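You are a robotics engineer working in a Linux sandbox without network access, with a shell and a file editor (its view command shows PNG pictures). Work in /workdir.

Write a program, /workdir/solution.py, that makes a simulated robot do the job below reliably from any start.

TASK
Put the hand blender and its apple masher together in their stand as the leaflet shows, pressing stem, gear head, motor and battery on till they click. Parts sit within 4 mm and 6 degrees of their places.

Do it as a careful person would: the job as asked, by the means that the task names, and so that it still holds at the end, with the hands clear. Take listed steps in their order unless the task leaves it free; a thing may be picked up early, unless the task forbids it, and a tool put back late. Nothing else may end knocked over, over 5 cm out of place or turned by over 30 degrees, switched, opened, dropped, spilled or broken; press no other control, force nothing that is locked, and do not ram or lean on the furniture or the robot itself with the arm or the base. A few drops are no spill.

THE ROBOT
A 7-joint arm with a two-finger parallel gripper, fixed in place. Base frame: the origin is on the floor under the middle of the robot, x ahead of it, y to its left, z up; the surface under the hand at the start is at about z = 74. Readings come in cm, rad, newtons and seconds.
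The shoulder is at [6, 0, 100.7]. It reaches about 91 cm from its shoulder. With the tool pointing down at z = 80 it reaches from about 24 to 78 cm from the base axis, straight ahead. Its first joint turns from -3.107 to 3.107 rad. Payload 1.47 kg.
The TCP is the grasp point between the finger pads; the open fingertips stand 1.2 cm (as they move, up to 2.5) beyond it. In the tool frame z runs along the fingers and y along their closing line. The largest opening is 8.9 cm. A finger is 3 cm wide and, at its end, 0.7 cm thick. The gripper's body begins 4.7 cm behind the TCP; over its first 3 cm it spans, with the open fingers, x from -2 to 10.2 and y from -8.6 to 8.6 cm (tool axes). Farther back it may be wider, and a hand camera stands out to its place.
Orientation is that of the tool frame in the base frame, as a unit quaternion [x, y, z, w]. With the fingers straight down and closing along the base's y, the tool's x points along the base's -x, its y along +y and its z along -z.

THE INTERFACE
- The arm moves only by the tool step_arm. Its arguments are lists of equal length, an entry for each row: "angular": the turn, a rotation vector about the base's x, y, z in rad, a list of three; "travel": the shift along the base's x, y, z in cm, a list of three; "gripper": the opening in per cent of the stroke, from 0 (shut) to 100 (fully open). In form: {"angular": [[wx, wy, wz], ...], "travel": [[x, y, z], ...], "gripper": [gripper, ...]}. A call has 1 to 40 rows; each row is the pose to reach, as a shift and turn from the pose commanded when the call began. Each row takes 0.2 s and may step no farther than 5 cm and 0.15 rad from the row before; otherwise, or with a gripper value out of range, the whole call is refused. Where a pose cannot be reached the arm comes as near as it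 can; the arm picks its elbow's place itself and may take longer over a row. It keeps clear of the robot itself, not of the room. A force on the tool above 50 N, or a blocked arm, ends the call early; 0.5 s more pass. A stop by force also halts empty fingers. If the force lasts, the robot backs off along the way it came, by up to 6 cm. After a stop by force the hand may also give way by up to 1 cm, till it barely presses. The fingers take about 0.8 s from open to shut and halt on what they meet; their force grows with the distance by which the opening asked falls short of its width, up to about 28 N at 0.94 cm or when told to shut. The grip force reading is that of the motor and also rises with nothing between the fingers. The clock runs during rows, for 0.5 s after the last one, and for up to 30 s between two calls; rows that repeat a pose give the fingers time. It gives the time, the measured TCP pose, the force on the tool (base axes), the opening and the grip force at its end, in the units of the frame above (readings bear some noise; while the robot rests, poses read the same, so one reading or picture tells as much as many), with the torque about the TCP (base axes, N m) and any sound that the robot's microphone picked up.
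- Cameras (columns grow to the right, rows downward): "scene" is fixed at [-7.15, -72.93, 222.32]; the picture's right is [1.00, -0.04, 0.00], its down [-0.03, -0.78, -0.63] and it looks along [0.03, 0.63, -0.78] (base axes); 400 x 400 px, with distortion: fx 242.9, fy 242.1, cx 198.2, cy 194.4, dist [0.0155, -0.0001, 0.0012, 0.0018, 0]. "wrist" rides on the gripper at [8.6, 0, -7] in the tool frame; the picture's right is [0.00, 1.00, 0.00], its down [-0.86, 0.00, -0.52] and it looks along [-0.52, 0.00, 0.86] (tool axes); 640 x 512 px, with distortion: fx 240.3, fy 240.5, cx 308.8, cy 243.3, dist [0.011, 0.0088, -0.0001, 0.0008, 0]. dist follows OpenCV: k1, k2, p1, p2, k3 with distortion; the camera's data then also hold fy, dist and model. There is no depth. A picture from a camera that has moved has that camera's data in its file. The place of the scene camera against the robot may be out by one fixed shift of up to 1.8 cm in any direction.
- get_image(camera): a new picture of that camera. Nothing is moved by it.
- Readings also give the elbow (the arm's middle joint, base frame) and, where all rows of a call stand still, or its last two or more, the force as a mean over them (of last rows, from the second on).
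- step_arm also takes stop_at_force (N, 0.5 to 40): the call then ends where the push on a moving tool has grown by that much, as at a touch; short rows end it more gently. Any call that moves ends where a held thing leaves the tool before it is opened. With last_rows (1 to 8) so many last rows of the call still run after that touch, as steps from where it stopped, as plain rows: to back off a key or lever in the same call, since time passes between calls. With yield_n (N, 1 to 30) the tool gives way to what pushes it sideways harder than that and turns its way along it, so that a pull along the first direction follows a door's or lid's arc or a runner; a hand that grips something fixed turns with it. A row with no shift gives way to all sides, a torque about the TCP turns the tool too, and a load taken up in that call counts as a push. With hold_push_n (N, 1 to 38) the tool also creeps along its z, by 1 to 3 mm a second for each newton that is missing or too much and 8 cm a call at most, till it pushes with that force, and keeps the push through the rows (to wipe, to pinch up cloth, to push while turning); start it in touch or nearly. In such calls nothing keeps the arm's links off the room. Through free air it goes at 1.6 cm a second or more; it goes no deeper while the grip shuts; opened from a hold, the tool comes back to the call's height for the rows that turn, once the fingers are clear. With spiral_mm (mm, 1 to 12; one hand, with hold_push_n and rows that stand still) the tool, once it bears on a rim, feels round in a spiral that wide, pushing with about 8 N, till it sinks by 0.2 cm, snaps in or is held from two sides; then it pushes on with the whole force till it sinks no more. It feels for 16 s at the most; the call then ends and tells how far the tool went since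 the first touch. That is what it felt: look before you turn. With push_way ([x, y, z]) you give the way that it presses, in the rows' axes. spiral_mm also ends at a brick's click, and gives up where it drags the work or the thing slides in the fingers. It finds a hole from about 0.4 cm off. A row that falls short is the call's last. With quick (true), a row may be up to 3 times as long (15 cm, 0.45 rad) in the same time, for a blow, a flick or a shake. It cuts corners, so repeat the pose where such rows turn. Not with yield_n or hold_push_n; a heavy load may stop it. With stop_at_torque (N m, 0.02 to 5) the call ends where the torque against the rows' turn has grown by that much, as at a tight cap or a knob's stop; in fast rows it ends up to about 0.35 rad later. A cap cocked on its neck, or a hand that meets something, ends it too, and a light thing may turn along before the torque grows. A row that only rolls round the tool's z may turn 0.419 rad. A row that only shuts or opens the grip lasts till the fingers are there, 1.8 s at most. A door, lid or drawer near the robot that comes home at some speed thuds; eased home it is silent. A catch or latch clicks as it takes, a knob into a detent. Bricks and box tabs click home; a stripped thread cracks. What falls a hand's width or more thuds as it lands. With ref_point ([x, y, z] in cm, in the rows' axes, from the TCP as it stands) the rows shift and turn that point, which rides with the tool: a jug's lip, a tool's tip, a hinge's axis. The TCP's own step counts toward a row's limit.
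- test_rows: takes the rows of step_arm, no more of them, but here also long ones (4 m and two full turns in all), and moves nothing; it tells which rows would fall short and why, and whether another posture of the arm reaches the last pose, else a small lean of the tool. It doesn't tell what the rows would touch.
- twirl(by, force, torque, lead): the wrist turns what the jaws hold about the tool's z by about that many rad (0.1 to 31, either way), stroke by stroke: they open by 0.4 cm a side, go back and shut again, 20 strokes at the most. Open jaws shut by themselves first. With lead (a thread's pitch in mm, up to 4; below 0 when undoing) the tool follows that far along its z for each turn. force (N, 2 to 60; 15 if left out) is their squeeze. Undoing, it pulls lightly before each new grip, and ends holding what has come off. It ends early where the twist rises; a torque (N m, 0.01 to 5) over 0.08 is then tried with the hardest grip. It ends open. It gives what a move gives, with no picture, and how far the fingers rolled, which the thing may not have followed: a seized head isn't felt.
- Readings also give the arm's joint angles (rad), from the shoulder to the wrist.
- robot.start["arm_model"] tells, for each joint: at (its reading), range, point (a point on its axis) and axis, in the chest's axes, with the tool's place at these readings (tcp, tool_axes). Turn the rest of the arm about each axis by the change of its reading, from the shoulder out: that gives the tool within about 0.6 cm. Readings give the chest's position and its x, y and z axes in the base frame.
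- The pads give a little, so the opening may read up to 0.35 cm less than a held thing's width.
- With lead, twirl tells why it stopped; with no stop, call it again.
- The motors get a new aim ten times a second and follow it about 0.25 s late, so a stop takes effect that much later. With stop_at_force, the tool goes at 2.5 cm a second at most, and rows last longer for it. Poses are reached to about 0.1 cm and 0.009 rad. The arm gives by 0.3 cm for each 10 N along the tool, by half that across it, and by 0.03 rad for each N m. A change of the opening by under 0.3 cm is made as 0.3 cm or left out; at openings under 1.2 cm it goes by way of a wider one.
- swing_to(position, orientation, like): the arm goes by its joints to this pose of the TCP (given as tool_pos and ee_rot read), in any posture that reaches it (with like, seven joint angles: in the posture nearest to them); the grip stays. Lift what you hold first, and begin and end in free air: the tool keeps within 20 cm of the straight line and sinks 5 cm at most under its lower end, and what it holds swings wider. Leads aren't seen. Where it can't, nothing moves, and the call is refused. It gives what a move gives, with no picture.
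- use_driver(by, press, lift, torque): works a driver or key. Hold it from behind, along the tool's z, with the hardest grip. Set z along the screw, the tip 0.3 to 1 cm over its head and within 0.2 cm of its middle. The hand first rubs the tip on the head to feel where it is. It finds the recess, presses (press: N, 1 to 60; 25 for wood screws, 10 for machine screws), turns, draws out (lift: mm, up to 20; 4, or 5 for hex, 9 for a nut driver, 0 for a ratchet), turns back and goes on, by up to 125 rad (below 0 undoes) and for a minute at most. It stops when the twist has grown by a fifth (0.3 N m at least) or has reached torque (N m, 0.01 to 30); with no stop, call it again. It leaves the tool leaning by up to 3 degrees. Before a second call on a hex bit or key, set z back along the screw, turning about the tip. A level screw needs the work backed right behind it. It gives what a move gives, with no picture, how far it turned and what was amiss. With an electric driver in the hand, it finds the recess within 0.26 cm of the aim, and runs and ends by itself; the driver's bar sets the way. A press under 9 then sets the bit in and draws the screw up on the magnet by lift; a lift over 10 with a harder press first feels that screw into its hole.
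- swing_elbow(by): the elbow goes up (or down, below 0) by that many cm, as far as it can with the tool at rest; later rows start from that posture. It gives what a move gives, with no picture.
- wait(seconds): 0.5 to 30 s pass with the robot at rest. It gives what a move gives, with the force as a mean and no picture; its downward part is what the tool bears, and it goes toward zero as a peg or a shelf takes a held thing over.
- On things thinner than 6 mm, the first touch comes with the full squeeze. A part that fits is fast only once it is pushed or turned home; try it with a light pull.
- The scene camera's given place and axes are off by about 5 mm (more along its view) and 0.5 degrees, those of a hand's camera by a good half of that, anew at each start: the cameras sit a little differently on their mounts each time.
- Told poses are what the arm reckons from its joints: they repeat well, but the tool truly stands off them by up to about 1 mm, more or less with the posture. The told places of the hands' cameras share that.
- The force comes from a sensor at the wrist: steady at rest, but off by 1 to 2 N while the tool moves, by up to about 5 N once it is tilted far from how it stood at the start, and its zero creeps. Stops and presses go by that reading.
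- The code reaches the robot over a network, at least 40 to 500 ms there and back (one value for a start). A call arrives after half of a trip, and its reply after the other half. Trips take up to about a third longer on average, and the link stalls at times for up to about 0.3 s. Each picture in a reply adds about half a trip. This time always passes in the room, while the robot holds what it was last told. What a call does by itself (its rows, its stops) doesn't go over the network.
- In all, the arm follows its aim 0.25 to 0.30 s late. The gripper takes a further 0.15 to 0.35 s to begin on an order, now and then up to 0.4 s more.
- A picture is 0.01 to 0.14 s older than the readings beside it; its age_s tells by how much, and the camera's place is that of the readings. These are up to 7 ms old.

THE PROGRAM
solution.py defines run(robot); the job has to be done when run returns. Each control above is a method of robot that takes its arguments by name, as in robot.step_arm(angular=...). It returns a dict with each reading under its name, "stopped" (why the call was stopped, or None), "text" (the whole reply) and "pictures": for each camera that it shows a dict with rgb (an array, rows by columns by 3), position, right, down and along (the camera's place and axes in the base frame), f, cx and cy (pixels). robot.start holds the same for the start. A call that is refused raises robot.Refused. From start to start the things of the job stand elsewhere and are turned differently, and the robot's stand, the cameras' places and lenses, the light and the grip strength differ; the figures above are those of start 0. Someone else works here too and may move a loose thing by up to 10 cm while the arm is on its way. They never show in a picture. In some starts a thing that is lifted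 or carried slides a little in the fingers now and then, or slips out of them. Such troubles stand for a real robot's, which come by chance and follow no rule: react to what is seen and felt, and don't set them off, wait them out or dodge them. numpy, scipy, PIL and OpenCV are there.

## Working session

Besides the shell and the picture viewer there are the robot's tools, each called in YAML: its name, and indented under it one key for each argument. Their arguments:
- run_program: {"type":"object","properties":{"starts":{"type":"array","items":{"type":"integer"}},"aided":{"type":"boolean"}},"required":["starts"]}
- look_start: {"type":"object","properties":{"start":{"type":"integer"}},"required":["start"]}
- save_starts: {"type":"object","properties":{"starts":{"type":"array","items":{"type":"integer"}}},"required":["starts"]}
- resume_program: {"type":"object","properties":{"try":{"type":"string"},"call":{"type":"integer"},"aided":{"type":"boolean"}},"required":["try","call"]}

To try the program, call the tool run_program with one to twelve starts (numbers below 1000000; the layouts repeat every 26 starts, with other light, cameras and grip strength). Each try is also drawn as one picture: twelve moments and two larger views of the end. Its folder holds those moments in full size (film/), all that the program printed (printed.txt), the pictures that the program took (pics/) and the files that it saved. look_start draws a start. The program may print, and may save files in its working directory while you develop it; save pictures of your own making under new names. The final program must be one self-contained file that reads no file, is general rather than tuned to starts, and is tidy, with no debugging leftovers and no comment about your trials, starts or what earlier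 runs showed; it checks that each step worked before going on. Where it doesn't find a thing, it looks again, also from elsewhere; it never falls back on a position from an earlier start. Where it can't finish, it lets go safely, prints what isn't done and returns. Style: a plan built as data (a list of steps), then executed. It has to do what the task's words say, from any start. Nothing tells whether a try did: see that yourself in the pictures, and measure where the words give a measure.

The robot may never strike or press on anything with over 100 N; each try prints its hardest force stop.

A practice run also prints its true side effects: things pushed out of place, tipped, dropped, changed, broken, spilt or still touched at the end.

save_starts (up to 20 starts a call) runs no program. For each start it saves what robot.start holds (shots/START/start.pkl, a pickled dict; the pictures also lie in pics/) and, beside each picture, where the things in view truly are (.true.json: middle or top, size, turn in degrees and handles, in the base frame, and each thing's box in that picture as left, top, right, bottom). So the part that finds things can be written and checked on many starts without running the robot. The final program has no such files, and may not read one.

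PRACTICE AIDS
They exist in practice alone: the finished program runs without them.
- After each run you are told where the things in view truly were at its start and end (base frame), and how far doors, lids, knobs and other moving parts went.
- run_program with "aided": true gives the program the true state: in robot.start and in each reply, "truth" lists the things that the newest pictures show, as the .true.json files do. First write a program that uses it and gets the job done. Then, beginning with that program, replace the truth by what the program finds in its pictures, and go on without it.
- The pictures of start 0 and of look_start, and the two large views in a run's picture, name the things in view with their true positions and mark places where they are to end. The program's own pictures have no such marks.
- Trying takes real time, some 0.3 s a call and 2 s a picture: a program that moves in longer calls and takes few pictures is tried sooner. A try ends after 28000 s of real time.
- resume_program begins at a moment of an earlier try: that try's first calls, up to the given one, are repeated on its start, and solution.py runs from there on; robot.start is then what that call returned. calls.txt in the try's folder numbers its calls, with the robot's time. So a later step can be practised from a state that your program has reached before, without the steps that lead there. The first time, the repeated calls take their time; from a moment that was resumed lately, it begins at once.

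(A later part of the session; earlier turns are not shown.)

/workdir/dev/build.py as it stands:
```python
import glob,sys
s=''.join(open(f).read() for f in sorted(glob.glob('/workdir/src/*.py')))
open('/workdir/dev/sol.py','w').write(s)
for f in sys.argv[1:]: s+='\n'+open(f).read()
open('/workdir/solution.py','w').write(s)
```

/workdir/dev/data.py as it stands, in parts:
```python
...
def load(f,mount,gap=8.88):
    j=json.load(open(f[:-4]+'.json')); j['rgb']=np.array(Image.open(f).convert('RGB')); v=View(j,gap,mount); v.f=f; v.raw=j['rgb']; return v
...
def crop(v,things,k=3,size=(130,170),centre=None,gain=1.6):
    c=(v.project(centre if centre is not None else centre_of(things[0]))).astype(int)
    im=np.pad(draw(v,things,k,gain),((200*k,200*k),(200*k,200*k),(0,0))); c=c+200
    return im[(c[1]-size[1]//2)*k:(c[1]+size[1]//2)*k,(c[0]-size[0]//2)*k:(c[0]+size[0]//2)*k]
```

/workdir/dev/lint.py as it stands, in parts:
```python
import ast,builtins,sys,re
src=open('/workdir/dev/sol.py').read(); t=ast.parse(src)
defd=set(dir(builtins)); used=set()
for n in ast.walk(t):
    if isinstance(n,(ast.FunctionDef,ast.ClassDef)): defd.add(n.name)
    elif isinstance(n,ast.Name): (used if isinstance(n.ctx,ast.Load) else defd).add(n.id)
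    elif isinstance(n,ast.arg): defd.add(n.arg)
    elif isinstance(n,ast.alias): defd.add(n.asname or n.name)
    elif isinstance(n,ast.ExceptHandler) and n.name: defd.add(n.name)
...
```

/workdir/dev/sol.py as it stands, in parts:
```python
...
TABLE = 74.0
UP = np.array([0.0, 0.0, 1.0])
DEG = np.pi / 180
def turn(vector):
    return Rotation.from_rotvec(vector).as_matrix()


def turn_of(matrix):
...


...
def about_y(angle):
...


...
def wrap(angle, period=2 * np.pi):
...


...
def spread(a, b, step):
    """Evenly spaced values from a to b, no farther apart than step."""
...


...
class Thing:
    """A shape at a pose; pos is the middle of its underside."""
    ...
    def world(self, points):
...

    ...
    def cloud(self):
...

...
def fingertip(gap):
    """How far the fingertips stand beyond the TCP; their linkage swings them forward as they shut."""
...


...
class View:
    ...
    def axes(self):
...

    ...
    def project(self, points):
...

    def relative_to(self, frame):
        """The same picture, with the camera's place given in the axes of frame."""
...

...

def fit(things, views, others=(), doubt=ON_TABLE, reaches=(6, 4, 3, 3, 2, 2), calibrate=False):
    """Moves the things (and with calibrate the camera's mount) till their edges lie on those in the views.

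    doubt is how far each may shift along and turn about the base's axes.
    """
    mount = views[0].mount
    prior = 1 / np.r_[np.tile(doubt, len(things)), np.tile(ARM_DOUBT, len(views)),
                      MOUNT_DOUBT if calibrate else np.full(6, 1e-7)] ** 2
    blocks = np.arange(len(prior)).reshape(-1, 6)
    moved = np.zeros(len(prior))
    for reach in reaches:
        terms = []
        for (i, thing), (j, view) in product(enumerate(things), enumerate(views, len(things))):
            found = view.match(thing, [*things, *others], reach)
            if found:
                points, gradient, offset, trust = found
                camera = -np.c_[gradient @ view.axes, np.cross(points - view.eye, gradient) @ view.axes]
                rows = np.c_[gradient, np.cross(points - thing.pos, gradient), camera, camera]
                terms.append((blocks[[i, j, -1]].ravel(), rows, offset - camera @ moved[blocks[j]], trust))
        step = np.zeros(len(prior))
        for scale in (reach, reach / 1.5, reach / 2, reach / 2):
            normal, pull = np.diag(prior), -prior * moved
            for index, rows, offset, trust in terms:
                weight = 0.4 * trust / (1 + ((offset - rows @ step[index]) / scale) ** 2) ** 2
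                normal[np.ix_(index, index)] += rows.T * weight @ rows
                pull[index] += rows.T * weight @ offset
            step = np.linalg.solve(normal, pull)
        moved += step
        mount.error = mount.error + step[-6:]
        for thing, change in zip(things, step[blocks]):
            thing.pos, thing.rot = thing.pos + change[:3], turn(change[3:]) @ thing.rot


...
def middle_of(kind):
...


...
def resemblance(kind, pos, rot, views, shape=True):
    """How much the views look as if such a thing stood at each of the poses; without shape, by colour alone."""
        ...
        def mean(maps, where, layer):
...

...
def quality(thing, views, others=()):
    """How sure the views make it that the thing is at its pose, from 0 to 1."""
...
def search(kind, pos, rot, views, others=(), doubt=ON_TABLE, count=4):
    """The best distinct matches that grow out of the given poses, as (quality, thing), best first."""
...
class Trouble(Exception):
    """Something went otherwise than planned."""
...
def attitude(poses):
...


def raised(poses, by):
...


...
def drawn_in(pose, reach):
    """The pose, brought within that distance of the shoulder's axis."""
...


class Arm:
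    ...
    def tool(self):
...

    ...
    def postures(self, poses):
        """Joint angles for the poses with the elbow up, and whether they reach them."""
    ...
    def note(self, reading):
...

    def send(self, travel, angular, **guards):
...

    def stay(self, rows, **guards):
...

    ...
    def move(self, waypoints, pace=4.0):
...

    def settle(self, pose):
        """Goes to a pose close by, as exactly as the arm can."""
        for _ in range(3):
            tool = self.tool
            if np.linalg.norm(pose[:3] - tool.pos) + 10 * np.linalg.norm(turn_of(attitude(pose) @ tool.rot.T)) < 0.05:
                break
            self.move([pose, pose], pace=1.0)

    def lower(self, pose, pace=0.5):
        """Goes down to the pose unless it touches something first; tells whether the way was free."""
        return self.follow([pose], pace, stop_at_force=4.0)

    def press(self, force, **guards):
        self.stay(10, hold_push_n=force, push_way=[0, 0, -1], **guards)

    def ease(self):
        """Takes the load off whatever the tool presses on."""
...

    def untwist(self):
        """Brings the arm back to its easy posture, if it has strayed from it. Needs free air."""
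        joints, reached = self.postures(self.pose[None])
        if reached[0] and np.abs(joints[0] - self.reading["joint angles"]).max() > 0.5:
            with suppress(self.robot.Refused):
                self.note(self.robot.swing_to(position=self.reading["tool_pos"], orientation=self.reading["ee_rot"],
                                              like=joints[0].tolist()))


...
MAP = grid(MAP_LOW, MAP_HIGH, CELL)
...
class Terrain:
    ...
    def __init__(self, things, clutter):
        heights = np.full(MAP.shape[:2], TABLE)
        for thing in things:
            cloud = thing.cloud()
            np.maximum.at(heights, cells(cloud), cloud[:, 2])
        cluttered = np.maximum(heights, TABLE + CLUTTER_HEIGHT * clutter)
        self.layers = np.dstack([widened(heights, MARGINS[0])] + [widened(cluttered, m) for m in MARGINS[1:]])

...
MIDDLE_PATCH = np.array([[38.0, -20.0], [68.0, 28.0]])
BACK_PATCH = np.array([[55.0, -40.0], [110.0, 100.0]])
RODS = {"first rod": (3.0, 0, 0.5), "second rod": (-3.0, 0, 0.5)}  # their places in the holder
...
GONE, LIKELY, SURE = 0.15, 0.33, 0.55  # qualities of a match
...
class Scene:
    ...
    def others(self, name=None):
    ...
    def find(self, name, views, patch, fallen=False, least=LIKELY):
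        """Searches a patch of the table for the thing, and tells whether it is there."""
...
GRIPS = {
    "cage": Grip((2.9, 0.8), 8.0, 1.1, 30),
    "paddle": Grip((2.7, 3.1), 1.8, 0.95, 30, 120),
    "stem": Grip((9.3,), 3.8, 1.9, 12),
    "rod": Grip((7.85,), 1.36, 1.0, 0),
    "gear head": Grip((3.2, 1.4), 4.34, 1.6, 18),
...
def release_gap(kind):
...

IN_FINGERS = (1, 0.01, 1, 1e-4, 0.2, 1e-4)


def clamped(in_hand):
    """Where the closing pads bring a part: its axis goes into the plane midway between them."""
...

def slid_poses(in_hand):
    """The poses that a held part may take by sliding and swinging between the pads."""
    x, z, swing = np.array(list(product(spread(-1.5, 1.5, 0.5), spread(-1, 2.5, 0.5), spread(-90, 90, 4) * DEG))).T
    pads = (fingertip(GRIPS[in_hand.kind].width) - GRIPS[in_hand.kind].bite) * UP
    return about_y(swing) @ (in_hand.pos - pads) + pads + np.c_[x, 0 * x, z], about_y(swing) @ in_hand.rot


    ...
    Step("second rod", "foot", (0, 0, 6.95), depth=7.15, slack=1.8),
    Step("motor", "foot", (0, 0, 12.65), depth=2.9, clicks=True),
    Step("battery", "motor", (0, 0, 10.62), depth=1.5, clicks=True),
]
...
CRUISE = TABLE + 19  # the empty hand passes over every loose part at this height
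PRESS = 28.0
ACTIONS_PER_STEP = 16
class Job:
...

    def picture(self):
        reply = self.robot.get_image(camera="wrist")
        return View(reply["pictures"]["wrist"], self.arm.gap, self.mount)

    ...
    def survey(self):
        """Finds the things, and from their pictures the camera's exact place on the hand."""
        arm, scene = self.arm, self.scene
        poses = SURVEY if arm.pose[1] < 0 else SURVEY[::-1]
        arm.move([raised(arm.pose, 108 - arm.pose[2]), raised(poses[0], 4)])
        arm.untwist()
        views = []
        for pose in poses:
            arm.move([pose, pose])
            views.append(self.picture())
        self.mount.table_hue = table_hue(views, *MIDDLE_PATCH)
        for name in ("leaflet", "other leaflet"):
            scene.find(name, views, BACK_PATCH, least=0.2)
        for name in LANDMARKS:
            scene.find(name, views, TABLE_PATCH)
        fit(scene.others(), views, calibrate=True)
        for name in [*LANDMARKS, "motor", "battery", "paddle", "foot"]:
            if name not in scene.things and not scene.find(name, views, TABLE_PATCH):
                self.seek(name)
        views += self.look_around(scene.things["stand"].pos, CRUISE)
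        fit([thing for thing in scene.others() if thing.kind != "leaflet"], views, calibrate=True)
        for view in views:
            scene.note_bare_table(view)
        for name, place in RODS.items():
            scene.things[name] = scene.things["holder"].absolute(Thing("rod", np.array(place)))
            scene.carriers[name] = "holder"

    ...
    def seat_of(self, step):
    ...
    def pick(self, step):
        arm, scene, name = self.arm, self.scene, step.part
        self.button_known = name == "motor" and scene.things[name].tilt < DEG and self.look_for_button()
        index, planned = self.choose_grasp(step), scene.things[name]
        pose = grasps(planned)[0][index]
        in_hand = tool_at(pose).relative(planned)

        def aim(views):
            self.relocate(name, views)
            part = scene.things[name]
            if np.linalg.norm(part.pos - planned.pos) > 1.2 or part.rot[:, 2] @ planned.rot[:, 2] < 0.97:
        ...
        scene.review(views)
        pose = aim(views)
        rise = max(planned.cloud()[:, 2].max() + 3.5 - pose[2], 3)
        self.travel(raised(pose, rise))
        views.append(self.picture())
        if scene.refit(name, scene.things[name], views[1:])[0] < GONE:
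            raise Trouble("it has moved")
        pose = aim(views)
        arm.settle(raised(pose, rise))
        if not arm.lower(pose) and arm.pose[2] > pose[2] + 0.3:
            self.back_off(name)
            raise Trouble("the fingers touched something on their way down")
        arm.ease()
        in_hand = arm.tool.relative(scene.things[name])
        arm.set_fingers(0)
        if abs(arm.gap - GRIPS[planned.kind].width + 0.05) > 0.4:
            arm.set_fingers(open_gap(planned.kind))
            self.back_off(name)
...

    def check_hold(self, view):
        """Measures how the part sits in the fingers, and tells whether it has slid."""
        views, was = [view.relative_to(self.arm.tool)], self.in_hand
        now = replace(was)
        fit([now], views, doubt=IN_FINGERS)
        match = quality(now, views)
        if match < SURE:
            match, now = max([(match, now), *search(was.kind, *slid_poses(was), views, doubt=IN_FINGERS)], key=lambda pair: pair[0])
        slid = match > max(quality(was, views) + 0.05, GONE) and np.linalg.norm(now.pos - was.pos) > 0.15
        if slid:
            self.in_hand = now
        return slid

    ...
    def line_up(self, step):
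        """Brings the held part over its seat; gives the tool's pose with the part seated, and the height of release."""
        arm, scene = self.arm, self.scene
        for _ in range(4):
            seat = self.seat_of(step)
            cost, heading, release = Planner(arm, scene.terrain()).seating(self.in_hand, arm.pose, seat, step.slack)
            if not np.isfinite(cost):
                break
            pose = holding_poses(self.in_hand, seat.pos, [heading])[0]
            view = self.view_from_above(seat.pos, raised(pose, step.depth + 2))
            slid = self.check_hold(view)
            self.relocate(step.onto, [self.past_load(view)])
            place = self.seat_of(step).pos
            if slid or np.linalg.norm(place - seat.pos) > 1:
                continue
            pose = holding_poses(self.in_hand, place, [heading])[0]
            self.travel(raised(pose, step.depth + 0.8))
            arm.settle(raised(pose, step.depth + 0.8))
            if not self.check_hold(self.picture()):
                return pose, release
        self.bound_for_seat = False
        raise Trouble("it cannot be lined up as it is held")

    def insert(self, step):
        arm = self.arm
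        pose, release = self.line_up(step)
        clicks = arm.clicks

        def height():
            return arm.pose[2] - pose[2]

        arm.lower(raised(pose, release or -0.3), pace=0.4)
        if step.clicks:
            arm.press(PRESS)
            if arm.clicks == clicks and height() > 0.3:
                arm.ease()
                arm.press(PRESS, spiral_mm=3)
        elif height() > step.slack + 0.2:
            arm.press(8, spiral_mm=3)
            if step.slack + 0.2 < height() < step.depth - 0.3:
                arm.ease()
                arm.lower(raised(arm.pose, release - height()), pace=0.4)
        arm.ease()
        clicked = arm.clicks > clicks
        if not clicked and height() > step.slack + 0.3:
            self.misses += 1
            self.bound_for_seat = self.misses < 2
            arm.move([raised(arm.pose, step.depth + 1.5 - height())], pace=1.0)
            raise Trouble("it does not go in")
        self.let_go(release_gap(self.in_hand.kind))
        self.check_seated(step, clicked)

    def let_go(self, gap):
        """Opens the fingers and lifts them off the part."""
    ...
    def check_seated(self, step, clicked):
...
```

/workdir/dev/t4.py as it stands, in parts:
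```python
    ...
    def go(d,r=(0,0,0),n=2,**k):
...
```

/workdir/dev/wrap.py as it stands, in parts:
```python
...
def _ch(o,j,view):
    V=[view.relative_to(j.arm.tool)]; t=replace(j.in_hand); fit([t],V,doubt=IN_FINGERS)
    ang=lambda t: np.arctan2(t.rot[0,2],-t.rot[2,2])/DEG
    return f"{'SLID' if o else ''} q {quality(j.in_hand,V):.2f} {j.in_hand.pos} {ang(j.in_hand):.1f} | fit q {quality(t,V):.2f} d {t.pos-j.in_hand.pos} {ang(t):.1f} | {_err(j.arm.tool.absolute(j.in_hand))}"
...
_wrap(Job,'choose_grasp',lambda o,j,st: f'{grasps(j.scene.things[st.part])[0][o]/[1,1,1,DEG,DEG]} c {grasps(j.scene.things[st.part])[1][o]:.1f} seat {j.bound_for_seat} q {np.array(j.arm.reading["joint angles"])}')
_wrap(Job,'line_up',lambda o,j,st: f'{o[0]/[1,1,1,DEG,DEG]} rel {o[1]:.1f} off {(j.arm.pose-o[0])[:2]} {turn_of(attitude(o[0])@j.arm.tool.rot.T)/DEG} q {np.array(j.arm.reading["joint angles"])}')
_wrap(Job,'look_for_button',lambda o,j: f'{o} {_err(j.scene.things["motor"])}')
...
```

```bash
cd /workdir && python3 - <<'E'
from PIL import Image
ims=[Image.open(f'shots/{s}/pics/000_scene.png').convert('RGB').crop((215,110,400,330)).resize((370,440),Image.LANCZOS) for s in (4,7,10,14,17,18,23,25)]
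W=Image.new('RGB',(370*4,880))
for i,m in enumerate(ims): W.paste(m,(i%4*370,i//4*440))
W.save('/tmp/m.png')
E
python3 - <<'E'
import json,glob
for f in sorted(glob.glob('/workdir/runs/008_*/truth.json')):
    print(f[-13:-11],[(t['name'],t['centre'][:2],t['size'],t['yaw']) for t in json.load(open(f)) if t['name'] not in('blender stand','mashing cage','mashing paddle','drive rod','blending foot','masher stem','gear head','motor unit','battery pack','rod holder','screw band','glass lid','lid board')])
E
```

```text
26 [('leaflet', [81.4, -2.3], [42.0, 19.3, 26.5], -91.0)]
28 [('leaflet', [81.6, -2.4], [42.0, 19.3, 26.5], -93.0)]
29 [('leaflet', [92.3, -3.9], [42.0, 19.3, 26.5], -90.0)]
30 [('leaflet', [90.8, 10.3], [42.0, 19.3, 26.5], -88.0)]
33 [('leaflet', [91.8, 10.2], [42.0, 19.3, 26.5], -89.0)]
34 [('leaflet', [86.1, 5.5], [42.0, 19.3, 26.5], -91.0)]
36 [('leaflet', [86.8, -8.7], [42.0, 19.3, 26.5], -87.0)]
44 [('leaflet', [96.8, 1.9], [42.0, 19.3, 26.5], -92.0)]
48 [('leaflet', [75.9, -0.3], [42.0, 19.3, 26.5], -91.0)]
49 [('leaflet', [91.9, -4.1], [42.0, 19.3, 26.5], -93.0)]
```

View /tmp/m.png

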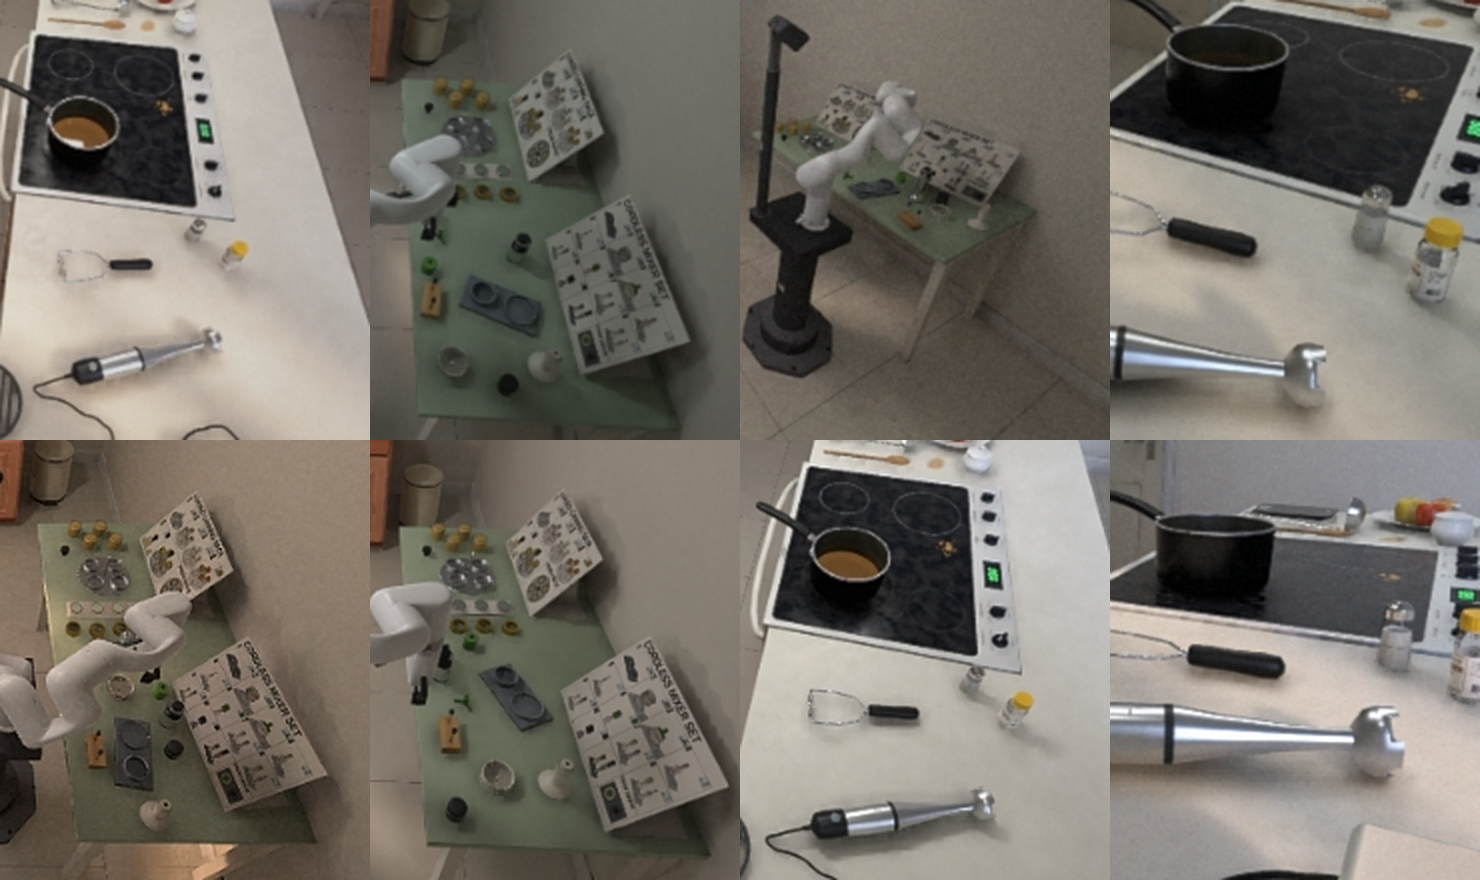

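```bash
cd /workdir && cat > dev/ed.py <<'E'
import glob
def sub(a,b,n=1):
    hits=[f for f in sorted(glob.glob('/workdir/src/*.py'))+['/workdir/dev/wrap.py'] if a in open(f).read()]
    tot=sum(open(f).read().count(a) for f in hits)
    if tot!=n: print('!! matched',tot,repr(a[:70])); return
    for f in hits:
        s=open(f).read(); open(f,'w').write(s.replace(a,b))
def redef(head,new):
    """replace the def/class starting with head (incl. indentation) up to the next line of same or lower indent"""
    for f in sorted(glob.glob('/workdir/src/*.py')):
        L=open(f).read().split('\n')
        for i,l in enumerate(L):
            if l.startswith(head):
                ind=len(head)-len(head.lstrip()); j=i+1
                while j<len(L) and (not L[j].strip() or len(L[j])-len(L[j].lstrip())>ind): j+=1
                while not L[j-1].strip(): j-=1
                if not new.strip():
                    while j<len(L)-1 and not L[j].strip(): j+=1
                L[i:j]=new.strip('\n').split('\n') if new.strip() else []
                open(f,'w').write('\n'.join(L)); return
    print('!! no',head)
E
python3 - <<'E'
import sys; sys.path.insert(0,'/workdir/dev')
from ed import *
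redef('    def settle(','')
redef('    def lower(','''
    def lower(self, shift, pace=0.4):
        """Shifts sideways, then goes down until it touches something; tells how far short of the end that was."""
        end = self.pose[2] + shift[2]
        travel = spread(shift * [1, 1, 0], shift, max(pace, abs(shift[2]) / 38))
        self.send(travel, 0 * travel, stop_at_force=4.0)
        return self.pose[2] - end
''')
redef('    def untwist(','''
    def is_twisted(self):
        """Whether the arm has strayed far from its easy posture."""
        joints, reached = self.postures(self.pose[None])
        return reached[0] and np.abs(joints[0] - self.reading["joint angles"]).max() > 1.0

    def swing(self, pose):
        """Goes through free air to a pose, in the easy posture."""
        with suppress(self.robot.Refused):
            self.note(self.robot.swing_to(position=pose[:3].tolist(), like=self.postures(pose[None])[0][0].tolist(),
                                          orientation=Rotation.from_matrix(attitude(pose)).as_quat().tolist()))
            self.angles = pose[3:]
''')
sub('''        arm.move([raised(arm.pose, 108 - arm.pose[2]), raised(poses[0], 4)])
        arm.untwist()
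''','''        arm.move([raised(arm.pose, 108 - arm.pose[2])])
        arm.swing(raised(poses[0], 4))
''')
sub('''        for name in ("leaflet", "other leaflet"):
            scene.find(name, views, BACK_PATCH, least=0.2)
''','''        scene.find("leaflet", views, BACK_PATCH, least=GONE)
''')
sub('[110.0, 100.0]','[110.0, 35.0]')
sub('''        cluttered = np.maximum''','''            if thing.kind == "leaflet":
                heights[MAP[..., 0] > cloud[:, 0].max()] = TABLE + 60  # the wall behind it
        cluttered = np.maximum''')
sub('''        arm.settle(raised(pose, rise))
        if not arm.lower(pose) and arm.pose[2] > pose[2] + 0.3:''','''        if arm.lower((pose - arm.pose)[:3], pace=0.5) > 0.3:''')
sub('''            arm.settle(raised(pose, step.depth + 0.8))
            if not self.check_hold(self.picture()):
                return pose, release''','''            if not self.check_hold(self.picture()):
                return release''')
sub("gives the tool's pose with the part seated, and the height of release.","tells how far above the seat it is to be let go.")
sub('''    def picture(self):''','''    def untwist(self):
        if self.arm.is_twisted():
            pose = drawn_in(self.arm.pose, 42)
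            top = max(thing.cloud()[:, 2].max() for thing in self.scene.others("leaflet"))
            self.travel(np.r_[pose[:2], top + 14, pose[3], 0])
            self.arm.swing(self.arm.pose)

    def picture(self):''')
sub('''        self.button_known = name == "motor"''','''        self.untwist()
        self.button_known = name == "motor"''')
redef('    def insert(','''
    def insert(self, step):
        arm = self.arm
        release = self.line_up(step)
        seat, clicks = self.seat_of(step).pos, arm.clicks

        def to_go():
            return seat - arm.tool.world(self.in_hand.pos)

        arm.lower(to_go() + (release or -0.3) * UP)
        if step.clicks:
            for guards in PRESSES:
                if arm.clicks == clicks and ("spiral_mm" not in guards or -to_go()[2] > 0.3):
                    arm.press(**guards)
        elif -to_go()[2] > step.slack + 0.2:
            arm.press(hold_push_n=8, spiral_mm=3)
            if step.slack + 0.2 < -to_go()[2] < step.depth - 0.5:
                arm.ease()
                arm.lower((to_go()[2] + release) * UP)
        arm.ease()
        clicked = arm.clicks > clicks
        if not clicked and -to_go()[2] > step.slack + 0.3:
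            self.misses += 1
            self.bound_for_seat = self.misses < 3
            arm.move([raised(arm.pose, step.depth + 1.5 + to_go()[2])], pace=1.0)
            raise Trouble("it does not go in")
        self.let_go(release_gap(self.in_hand.kind))
        self.check_seated(step, clicked)
''')
sub('PRESS = 28.0','PRESSES = [dict(hold_push_n=18), dict(hold_push_n=28), dict(hold_push_n=28, spiral_mm=3), dict(hold_push_n=36)]')
redef('    def press(self','''
    def press(self, **guards):
        self.stay(10, push_way=[0, 0, -1], **guards)
''')
sub('reaches=(6, 4, 3, 3, 2, 2), calibrate=False):','reaches=(6, 4, 3, 3, 2, 2), calibrate=False, pivot=None):')
sub("doubt is how far each may shift along and turn about the base's axes.","doubt is how far each may shift along and turn about the base's axes; it turns about pivot, or else its origin.")
sub('''                rows = np.c_[gradient, np.cross(points - thing.pos, gradient), camera, camera]''','''                lever = points - (thing.pos if pivot is None else pivot)
                rows = np.c_[gradient, np.cross(lever, gradient), camera, camera]''')
sub('''            thing.pos, thing.rot = thing.pos + change[:3], turn(change[3:]) @ thing.rot''','''            if pivot is not None:
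                thing.pos = pivot + turn(change[3:]) @ (thing.pos - pivot)
            thing.pos, thing.rot = thing.pos + change[:3], turn(change[3:]) @ thing.rot''')
redef('    def check_hold(','''
    def check_hold(self, view):
        """Measures how the part sits in the fingers, and tells whether it has slid."""
        was, self.in_hand = self.in_hand, measure_hold(self.in_hand, [view.relative_to(self.arm.tool)])
        return np.linalg.norm(self.in_hand.pos - was.pos) > 0.1
''')
sub('''IN_FINGERS = (1, 0.01, 1, 1e-4, 0.2, 1e-4)


''','')
redef('def slid_poses(','''
def measure_hold(was, views):
    """The pose of a held part in the tool's axes: as it was, unless the views show that it has slid or swung."""
    pads = (fingertip(GRIPS[was.kind].width) - GRIPS[was.kind].bite) * UP

    def settled(start):
        # Short steps keep the fit from wandering along the line of sight, where one picture says little.
        thing = replace(start)
        for reach in (6, 5, 4, 3, 3, 2, 2, 2):
            fit([thing], views, doubt=(0.02, 0.004, 0.04, 5e-4, 0.01, 0.02), reaches=[reach], pivot=pads)
        return quality(thing, views), thing

    match, now = settled(was)
    if match < SURE:
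        z, swing = np.array(list(product(spread(-1, 2.5, 0.25), spread(-90, 90, 3) * DEG))).T
        pos, rot = about_y(swing) @ (was.pos - pads) + pads + np.outer(z, UP), about_y(swing) @ was.rot
        for index in np.argsort(-resemblance(was.kind, pos, rot, views))[:12:3]:
            other_match, other = settled(Thing(was.kind, pos[index], rot[index]))
            if other_match > match + 0.12:
                match, now = other_match, other
    strayed = np.linalg.norm(views[0].project(now.cloud()) - views[0].project(was.cloud()), axis=1).mean()
    return now if match > LIKELY and strayed > 2.5 else was
''')
sub('''t=replace(j.in_hand); fit([t],V,doubt=IN_FINGERS)''','''t=replace(j.in_hand)
    for reach in (6, 5, 4, 3, 3, 2, 2, 2): fit([t],V,doubt=(0.02, 0.004, 0.04, 5e-4, 0.01, 0.02), reaches=[reach], pivot=np.zeros(3))''')
sub('''f'{o[0]/[1,1,1,DEG,DEG]} rel {o[1]:.1f} off {(j.arm.pose-o[0])[:2]} {turn_of(attitude(o[0])@j.arm.tool.rot.T)/DEG} q''','''f'{j.arm.pose/[1,1,1,DEG,DEG]} rel {o:.1f} q''')
sub('''    strayed = np.linalg.norm(views[0].project(now.cloud()) - views[0].project(was.cloud()), axis=1).mean()''','''    ends = np.outer([0, 2], middle_of(was.kind))
    strayed = np.abs(views[0].project(now.world(ends)) - views[0].project(was.world(ends))).max()''')
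sub('(0, 0, 12.65), depth','(0, 0, 12.55), depth')
sub('(0, 0, 10.62), depth','(0, 0, 10.75), depth')
E
cat > dev/rep.py <<'E'
import sys,glob,re,pickle,numpy as np
NM={'blender stand':'stand','mashing cage':'cage','mashing paddle':'paddle','drive rod':'rod','blending foot':'foot','masher stem':'stem','gear head':'gear','motor unit':'motor','battery pack':'battery'}
pat=sys.argv[2] if len(sys.argv)>2 else r'SLID|!!|spiral|NOT FOUND|thud|reach|Error|left the'
for d in sorted(glob.glob('/workdir/runs/'+sys.argv[1]+'*'),key=lambda d:int(d.split('start')[-1])):
    L=open(d+'/log.txt').read().split('\n'); cur=''
    print('==',d.split('/')[-1],'clicks',[re.search(r"n': (\d+)",l).group(1) if 'push' in l else '-' for l in L if 'snap' in l])
    for l in L:
        m=re.search(r'(pick|insert|seek|set_down|press_home) (.*)',l)
        if m: cur=m.group(1)[:3]+':'+m.group(2)[:6].lower()
        if re.search(pat,l): print(' ',cur,re.sub(r'\[ ','[',re.sub(' +',' ',l)).replace('0.','.').replace('the tool went since the first touch','went')[:190])
E
python3 dev/build.py dev/wrap.py; python3 dev/lint.py
```

```text
undefined set() unused set() long [945, 1063, 1306, 1330] 1502
```

run_program:
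  starts: [1,3,4,5,6,7]
  aided: true

```text
start 1: the program ran to its end; ended at 386 s after 179 calls; force stops 0; side effects: none; picture: runs/013_start1/film.png
truly, at the start (base frame, cm): blender stand middle [48.4, -3.2, 75.9], turned -85.0 degrees; mashing cage middle [48.1, -21.1, 75.8], turned 99.0 degrees; mashing paddle middle [34.3, 11.1, 75.7], turned 151.0 degrees; drive rod middle [37.2, -11.9, 78.7], turned 75.0 degrees; blending foot middle [63.3, 25.2, 81.0], turned -82.0 degrees; drive rod middle [35.7, -17.7, 78.7], turned 75.0 degrees; masher stem middle [60.7, -22.3, 79.6], turned -11.0 degrees; gear head middle [51.5, 17.4, 76.6], turned 98.0 degrees; motor unit middle [43.7, 22.1, 80.0], turned 79.0 degrees; battery pack middle [41.1, -34.0, 76.3], turned 84.0 degrees; rod holder middle [36.4, -14.8, 75.6], turned -105.0 degrees
truly, at the end (base frame, cm): blender stand middle [48.4, -3.2, 75.9], turned -85.0 degrees; mashing cage middle [48.1, 2.0, 77.2], turned 136.0 degrees; blending foot middle [48.9, -9.0, 82.4], turned -83.0 degrees; masher stem middle [48.1, 2.0, 84.1], turned -7.0 degrees; gear head middle [48.1, 2.0, 90.7], turned 93.0 degrees; motor unit middle [48.9, -9.0, 93.9], turned -80.0 degrees; battery pack middle [48.9, -9.0, 101.1], turned 75.0 degrees; rod holder middle [36.4, -14.8, 75.6], turned -105.0 degrees
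battery: it has moved
battery: it has moved
The blender and the masher are assembled.
calls 179 t 386.2

start 3: the program ran to its end; ended at 268 s after 89 calls; force stops 0; side effects: hb cage is still touched; picture: runs/013_start3/film.png
truly, at the start (base frame, cm): blender stand middle [62.9, -8.1, 75.9], turned 58.0 degrees; mashing cage middle [59.2, -30.3, 75.8], turned -11.0 degrees; mashing paddle middle [44.8, 0.9, 75.7], turned 37.0 degrees; drive rod middle [44.6, -15.8, 78.7], turned 106.0 degrees; blending foot middle [72.6, 15.3, 81.0], turned 34.0 degrees; drive rod middle [46.3, -21.5, 78.7], turned 106.0 degrees; masher stem middle [74.1, -35.1, 79.6], turned 64.0 degrees; gear head middle [51.4, 16.2, 76.6], turned -138.0 degrees; motor unit middle [61.7, 12.7, 80.0], turned 52.0 degrees; battery pack middle [44.5, -31.7, 76.3], turned -159.0 degrees; rod holder middle [45.4, -18.7, 75.6], turned -74.0 degrees
truly, at the end (base frame, cm): blender stand middle [62.9, -8.1, 75.9], turned 58.0 degrees; mashing cage middle [51.7, -2.4, 77.8], turned -70.0 degrees; mashing paddle middle [44.8, 0.9, 75.7], turned 37.0 degrees; blending foot middle [72.6, 15.3, 81.0], turned 34.0 degrees; masher stem middle [74.1, -35.1, 79.6], turned 64.0 degrees; gear head middle [51.4, 16.2, 76.6], turned -138.0 degrees; motor unit middle [61.7, 12.7, 80.0], turned 52.0 degrees; battery pack middle [44.5, -31.7, 76.3], turned -159.0 degrees; rod holder middle [45.4, -18.7, 75.6], turned -74.0 degrees; screw band middle [55.5, 28.3, 75.0], turned 90.0 degrees; screw band middle [46.8, 28.9, 75.0], turned 90.0 degrees; screw band middle [72.9, 28.3, 75.0], turned 90.0 degrees; leaflet middle [92.3, -4.0, 87.3], turned -90.0 degrees; glass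 lid middle [56.9, 38.3, 75.4], turned 90.0 degrees; lid board middle [60.8, 38.3, 74.4], turned 90.0 degrees
cage: it slipped out of the fingers
cage: the fingers did not close on it
cage: the cage is not where it was
cage: it has moved
cage: the fingers did not close on it
cage: it has moved
n run
    if not job.carry_out(step):
           ~~~~~~~~~~~~~^^^^^^
  File "solution.py", line 1469, in carry_out
    self.set_down()
    ~~~~~~~~~~~~~^^
  File "solution.py", line 1538, in g
    try: o=f(*a,**k)
           ~^^^^^^^^
  File "solution.py", line 1453, in set_down
    arm.lower(raised(pose, -1.0), pace=0.3)
    ~~~~~~~~~^^^^^^^^^^^^^^^^^^^^^^^^^^^^^^
  File "solution.py", line 720, in lower
    travel = spread(shift * [1, 1, 0], shift, max(pace, abs(shift[2]) / 38))
                    ~~~~~~^~~~~~~~~~~
ValueError: operands could not be broadcast together with shapes (5,) (3,) 

calls 89 t 267.9

start 4: the program ran to its end; ended at 240 s after 117 calls; force stops 0; side effects: hb rod is still touched; picture: runs/013_start4/film.png
truly, at the start (base frame, cm): blender stand middle [72.0, 15.9, 75.9], turned -89.0 degrees; mashing cage middle [47.1, -10.0, 75.8], turned 48.0 degrees; mashing paddle middle [47.3, 20.7, 75.7], turned 38.0 degrees; drive rod middle [51.4, 7.7, 78.7], turned 76.0 degrees; blending foot middle [68.3, 38.7, 81.0], turned -48.0 degrees; drive rod middle [50.0, 1.9, 78.7], turned 76.0 degrees; masher stem middle [64.8, -4.3, 79.6], turned -80.0 degrees; gear head middle [55.9, 28.9, 76.6], turned -53.0 degrees; motor unit middle [57.6, 38.2, 80.0], turned -146.0 degrees; battery pack middle [59.2, 15.0, 76.3], turned 35.0 degrees; rod holder middle [50.7, 4.8, 75.6], turned -104.0 degrees
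truly, at the end (base frame, cm): blender stand middle [72.0, 15.9, 75.9], turned -89.0 degrees; mashing cage middle [72.0, 21.2, 77.2], turned 92.0 degrees; drive rod middle [34.1, 7.6, 108.9], turned 18.0 degrees; blending foot middle [68.3, 38.7, 81.0], turned -48.0 degrees; drive rod middle [50.0, 1.9, 78.7], turned 76.0 degrees; masher stem middle [72.0, 21.2, 84.1], turned -83.0 degrees; gear head middle [55.9, 28.9, 76.6], turned -53.0 degrees; motor unit middle [57.6, 38.2, 80.0], turned -146.0 degrees; battery pack middle [59.2, 15.0, 76.3], turned 35.0 degrees; rod holder middle [50.7, 4.8, 75.6], turned -104.0 degrees
first rod: it cannot be lined up as it is held
first rod: there is no room to put it down
first rod: there is no room to put it down
first rod: there is no room to put it down
first rod: there is no room to put it down
first rod: there is no room to put it down
first rod: there is no room to put it down
first rod: there is no room to put it down
first rod: there is no room to put it down
first rod: there is no room to put it down
first rod: there is no room to put it down
first rod: there is no room to put it down
first rod: there is no room to put it down
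first rod: there is no room to put it down
first rod: there is no room to put it down
Not done: first rod onto stem, gear head onto stem, foot onto stand, second rod onto foot, motor onto foot, battery onto motor
calls 117 t 240.4

start 5: the program ran to its end; ended at 381 s after 155 calls; force stops 0; side effects: hb motor is still touched; picture: runs/013_start5/film.png
truly, at the start (base frame, cm): blender stand middle [50.7, -7.6, 75.9], turned 92.0 degrees; mashing cage middle [48.6, -26.4, 75.8], turned 137.0 degrees; mashing paddle middle [47.2, 28.1, 75.7], turned 16.0 degrees; drive rod middle [38.1, 2.5, 78.7], turned 89.0 degrees; blending foot middle [64.4, 6.1, 81.0], turned 55.0 degrees; drive rod middle [38.0, -3.5, 78.7], turned 89.0 degrees; masher stem middle [64.0, -11.7, 79.6], turned 7.0 degrees; gear head middle [60.0, 27.5, 76.6], turned -81.0 degrees; motor unit middle [52.6, 19.3, 80.0], turned -107.0 degrees; battery pack middle [34.5, -15.5, 76.3], turned -10.0 degrees; screw band middle [45.5, 38.3, 75.0], turned 90.0 degrees; screw band middle [36.8, 38.9, 75.0], turned 90.0 degrees; screw band middle [54.2, 38.9, 75.0], turned 90.0 degrees; glass lid middle [46.9, 48.3, 75.4], turned 90.0 degrees; glass lid middle [39.1, 48.3, 75.4], turned 90.0 degrees; lid board middle [50.8, 48.3, 74.4], turned 90.0 degrees
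truly, at the end (base frame, cm): blender stand middle [50.7, -7.6, 75.9], turned 92.0 degrees; mashing cage middle [51.0, -12.9, 77.2], turned 119.0 degrees; blending foot middle [50.4, -1.9, 82.4], turned 56.0 degrees; masher stem middle [51.0, -12.9, 84.1], turned 3.0 degrees; gear head middle [51.0, -12.9, 90.7], turned -77.0 degrees; motor unit middle [49.0, 13.1, 82.1], turned 91.0 degrees; battery pack middle [34.5, -15.5, 76.3], turned -10.0 degrees; rod holder middle [38.0, -0.5, 75.6], turned -91.0 degrees; screw band middle [45.5, 38.3, 75.0], turned 90.0 degrees; screw band middle [54.2, 38.9, 75.0], turned 90.0 degrees; screw band middle [36.8, 38.9, 75.0], turned 90.0 degrees; screw band middle [62.9, 38.3, 75.0], turned 90.0 degrees; leaflet middle [80.7, 5.9, 87.3], turned -88.0 degrees; glass lid middle [46.9, 48.3, 75.4], turned 90.0 degrees; lid board middle [50.8, 48.3, 74.4], turned 90.0 degrees; glass lid middle [54.7, 48.3, 75.4], turned 90.0 degrees
motor: it cannot be lined up as it is held
n run
    if not job.carry_out(step):
           ~~~~~~~~~~~~~^^^^^^
  File "solution.py", line 1469, in carry_out
    self.set_down()
    ~~~~~~~~~~~~~^^
  File "solution.py", line 1538, in g
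    try: o=f(*a,**k)
           ~^^^^^^^^
  File "solution.py", line 1453, in set_down
    arm.lower(raised(pose, -1.0), pace=0.3)
    ~~~~~~~~~^^^^^^^^^^^^^^^^^^^^^^^^^^^^^^
  File "solution.py", line 720, in lower
    travel = spread(shift * [1, 1, 0], shift, max(pace, abs(shift[2]) / 38))
                    ~~~~~~^~~~~~~~~~~
ValueError: operands could not be broadcast together with shapes (5,) (3,) 

calls 155 t 380.2

start 6: the program ran to its end; ended at 411 s after 177 calls; force stops 0; side effects: none; picture: runs/013_start6/film.png
truly, at the start (base frame, cm): blender stand middle [59.5, 9.7, 75.9], turned -85.0 degrees; mashing cage middle [54.9, -12.2, 75.8], turned -66.0 degrees; mashing paddle middle [50.0, 28.0, 75.7], turned -125.0 degrees; drive rod middle [45.0, 9.2, 78.7], turned 114.0 degrees; blending foot middle [72.5, 22.5, 81.0], turned 95.0 degrees; drive rod middle [47.5, 3.8, 78.7], turned 114.0 degrees; masher stem middle [72.9, -8.7, 79.6], turned 124.0 degrees; gear head middle [72.5, 14.2, 76.6], turned -21.0 degrees; motor unit middle [51.0, 39.7, 80.0], turned 168.0 degrees; battery pack middle [74.5, 5.9, 76.3], turned -20.0 degrees; rod holder middle [46.3, 6.5, 75.6], turned -66.0 degrees
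truly, at the end (base frame, cm): blender stand middle [59.5, 9.7, 75.9], turned -85.0 degrees; mashing cage middle [59.2, 14.9, 77.2], turned -70.0 degrees; blending foot middle [60.1, 3.9, 82.4], turned 63.0 degrees; masher stem middle [59.2, 14.9, 84.1], turned 123.0 degrees; gear head middle [59.2, 14.9, 90.7], turned -22.0 degrees; motor unit middle [60.1, 3.9, 93.9], turned 80.0 degrees; battery pack middle [60.1, 3.9, 101.1], turned -170.0 degrees; rod holder middle [46.3, 6.5, 75.6], turned -66.0 degrees
battery: the motor is not where it was
The blender and the masher are assembled.
calls 177 t 410.9

start 7: the program ran to its end; ended at 445 s after 201 calls; force stops 0; side effects: none; picture: runs/013_start7/film.png
truly, at the start (base frame, cm): blender stand middle [64.2, 8.1, 75.9], turned 158.0 degrees; mashing cage middle [48.2, -10.0, 75.8], turned -163.0 degrees; mashing paddle middle [48.5, 29.9, 75.7], turned -69.0 degrees; drive rod middle [44.3, 10.7, 78.7], turned 81.0 degrees; blending foot middle [43.6, 40.4, 81.0], turned 85.0 degrees; drive rod middle [43.4, 4.8, 78.7], turned 81.0 degrees; masher stem middle [72.9, -9.4, 79.6], turned 52.0 degrees; gear head middle [43.8, 18.7, 76.6], turned -81.0 degrees; motor unit middle [71.0, 24.5, 80.0], turned -52.0 degrees; battery pack middle [62.1, -15.1, 76.3], turned 58.0 degrees; rod holder middle [43.8, 7.7, 75.6], turned -99.0 degrees
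truly, at the end (base frame, cm): blender stand middle [64.2, 8.1, 75.9], turned 158.0 degrees; mashing cage middle [69.1, 6.1, 77.2], turned -153.0 degrees; blending foot middle [59.0, 10.3, 82.4], turned 158.0 degrees; masher stem middle [69.1, 6.1, 84.1], turned 44.0 degrees; gear head middle [69.1, 6.1, 90.7], turned -65.0 degrees; motor unit middle [59.0, 10.3, 93.9], turned 158.0 degrees; battery pack middle [59.0, 10.3, 101.1], turned 64.0 degrees; rod holder middle [43.8, 7.7, 75.6], turned -99.0 degrees
paddle: it slipped out of the fingers
foot: it does not go in
The blender and the masher are assembled.
calls 201 t 444.9
```

```bash
cd /workdir; python3 dev/rep.py 013 | head -120
```

```text
== 013_start1 clicks ['28', '18', '28', '18']
  ins:first   75 17.6 check_hold SLID q .63 [.35 . 9.29] -2.7 | fit q .63 d [.01 . -.03] -2.8 | err [.05 -.22 .06] tilt 3.5/1 [.5s]
  ins:first   77 173.8 check_hold SLID q .66 [-.15 -. 9.32] .9 | fit q .66 d [-.01 -. .02] 1.0 | err [-.03 -.02 .14] tilt 3.7/3 [.5s]
  ins:gear h  95 21.1 check_hold SLID q .56 [.04 -. 3.96] -.9 | fit q .58 d [-.03 -. .01] -.8 | err [-. -.06 -.05] tilt .5/0 [.6s]
  ins:motor 145 318.2 check_hold SLID q .49 [.01 -.02 1. ] -.0 | fit q .54 d [-. -.02 .01] -.1 | err [-.03 -. .03] tilt .2/0 yaw -85/-79.0 [.8s]
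  pic:batter 160 347.7 !! it has moved
  pic:batter 162 351.5 !! it has moved
== 013_start3 clicks []
  ins:cage  29 82.7 . step_ {} [62.74, -4.26, 82.17] F [-.2, .8, -.5] gap 6.0 row 16: the held thing left the tool; the command 
  ins:cage  29 82.7 !! it slipped out of the fingers
  pic:cage  43 119.2 !! the fingers did not close on it
  pic:cage  53 143.6 find cage v2 NOT FOUND 
  pic:cage  53 143.6 !! the cage is not where it was
  pic:cage  61 174.0 !! it has moved
  pic:cage  69 223.6 !! the fingers did not close on it
  pic:cage  79 248.4 !! it has moved
  set:cage ValueError: operands could not be broadcast together with shapes (5,) (3,) 
== 013_start4 clicks ['18']
  ins:first   76 177.3 check_hold SLID q .58 [-1.7 -.05 9.21] 13.0 | fit q .57 d [. -.01 . ] 12.9 | err [.13 .09 -.03] tilt 2.4/0 [.6s]
  ins:first   80 183.8 check_hold SLID q .57 [-1.35 -.06 9.27] 1.3 | fit q .60 d [.01 . -.01] 1.2 | err [.19 .24 .07] tilt 3.1/2 [.5s]
  ins:first   84 19.2 check_hold SLID q .55 [-1.01 -.08 9.33] 7.9 | fit q .55 d [-. . .01] 7.8 | err [.47 .32 .1 ] tilt 2.5/5 [.7s]
  ins:first   86 193.5 check_hold SLID q .71 [-2.04 -.06 9.09] 15.4 | fit q .71 d [-. . .] 15.3 | err [.01 .04 .06] tilt 7.5/7 [.7s]
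  ins:first   86 193.5 !! it cannot be lined up as it is held
  set:first   88 196.6 !! there is no room to put it down
  set:first   90 199.4 !! there is no room to put it down
  set:first   92 202.2 !! there is no room to put it down
  set:first   94 205.0 !! there is no room to put it down
  set:first   96 207.8 !! there is no room to put it down
  set:first   98 21.6 !! there is no room to put it down
  set:first  100 213.3 !! there is no room to put it down
  set:first  102 216.1 !! there is no room to put it down
  set:first  104 218.9 !! there is no room to put it down
  set:first  106 221.7 !! there is no room to put it down
  set:first  108 224.5 !! there is no room to put it down
  set:first  110 227.3 !! there is no room to put it down
  set:first  112 23.0 !! there is no room to put it down
  set:first  114 232.7 !! there is no room to put it down
  set:first  116 235.5 !! there is no room to put it down
== 013_start5 clicks ['28', '18']
  ins:paddle  46 134.2 . step_ {'hold_push_n': 8, 'spiral_mm': 3} [5.67, -12.63, 8.03] F [.4, -.9, .2] gap 1.8 row 10: it sank and bears again, or is held from {'went': [-.33, .23, .02]}
  ins:foot 108 271.8 check_hold SLID q .47 [.33 -.03 12.61] -1.5 | fit q .53 d [-.04 -.03 -.01] -1.3 | err [.05 .12 -.03] tilt 1.2/1 [.7s]
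  ins:foot 114 292.2 . step_ {'hold_push_n': 8, 'spiral_mm': 3} [5.48, -1.85, 87.88] F [-.3, -.8, -.2] gap 4.0 row 10: it sank and bears again, or is held from {'went': [-.12, -.16, -2.28]}
  ins:motor 141 353.5 check_hold SLID q .48 [.31 .02 9.88] -2.2 | fit q .50 d [-.01 .02 -. ] -2.1 | err [.15 -.1 .07] tilt 2.0/0 yaw 95/96.0 [.8s]
  ins:motor 145 36.7 check_hold SLID q .63 [-.05 .03 9.91] .3 | fit q .63 d [.01 . -.01] .4 | err [.01 -.04 .14] tilt 2.4/2 yaw 96/96.0 [.6s]
  ins:motor 147 364.1 check_hold SLID q .53 [.31 .04 9.84] -2.0 | fit q .54 d [-. .01 .01] -2.1 | err [.1 -.07 .05] tilt 2.2/0 yaw 95/96.0 [.8s]
  ins:motor 151 371.6 check_hold SLID q .63 [-.01 .03 9.87] .2 | fit q .62 d [. -.01 -.01] .3 | err [.04 -.1 .19] tilt 2.5/3 yaw 97/96.0 [.6s]
  ins:motor 151 371.6 !! it cannot be lined up as it is held
  set:motor ValueError: operands could not be broadcast together with shapes (5,) (3,) 
== 013_start6 clicks ['28', '18', '28', '18']
  ins:foot 107 248.1 check_hold SLID q .48 [-3.21 .08 12.21] 15.2 | fit q .51 d [-.01 -.05 .05] 15.0 | err [.03 -.03 -.03] tilt .4/0 [.7s]
  see:stand 166 388.7 !! the motor is not where it was
== 013_start7 clicks ['28', '18', '28', '18']
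  ins:paddle  43 11.5 . step_ {} [56.71, 21.82, 83.1] F [-.2, .0, .1] gap .0 row 8: the held thing left the tool; the commande 
  ins:paddle  43 11.5 !! it slipped out of the fingers
  ins:gear h 104 235.3 check_hold SLID q .48 [.1 -.01 4.15] -.4 | fit q .50 d [-. -.01 .01] -.4 | err [.01 .1 -.01] tilt .8/0 [.7s]
  ins:gear h 106 238.3 check_hold SLID q .58 [.02 -.02 4.04] .1 | fit q .59 d [-.01 -.01 .01] .1 | err [-.15 .09 -.07] tilt .7/1 [.6s]
  ins:foot 124 274.4 check_hold SLID q .50 [.18 -. 12.65] -.7 | fit q .54 d [-. . -.01] -.7 | err [-.09 .2 -.05] tilt .6/1 [.7s]
  ins:foot 130 302.4 . step_ {'hold_push_n': 8, 'spiral_mm': 3} [58.73, 1.39, 9.08] F [.8, .2, 5.3] gap 3.97 {'went': [-.21, .11, -.19]}
  ins:foot 132 304.3 !! it does not go in
  ins:foot 134 307.9 check_hold SLID q .60 [-.25 -.01 12.5 ] 1.4 | fit q .62 d [.01 -. -.02] 1.5 | err [-.13 .26 .13] tilt 2.4/3 [.6s]
  ins:foot 140 322.1 . step_ {'hold_push_n': 8, 'spiral_mm': 3} [58.91, 1.38, 87.78] F [-.2, .0, .0] gap 3.97 row 10: it sank and bears again, or is held from {'went': [.12, -.02, -2.16]}
  ins:motor 173 391.3 check_hold SLID q .63 [.14 -.01 9.94] -.4 | fit q .65 d [. -.01 -.01] -.3 | err [-.06 .09 -.02] tilt .6/0 yaw 159/158.0 
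```

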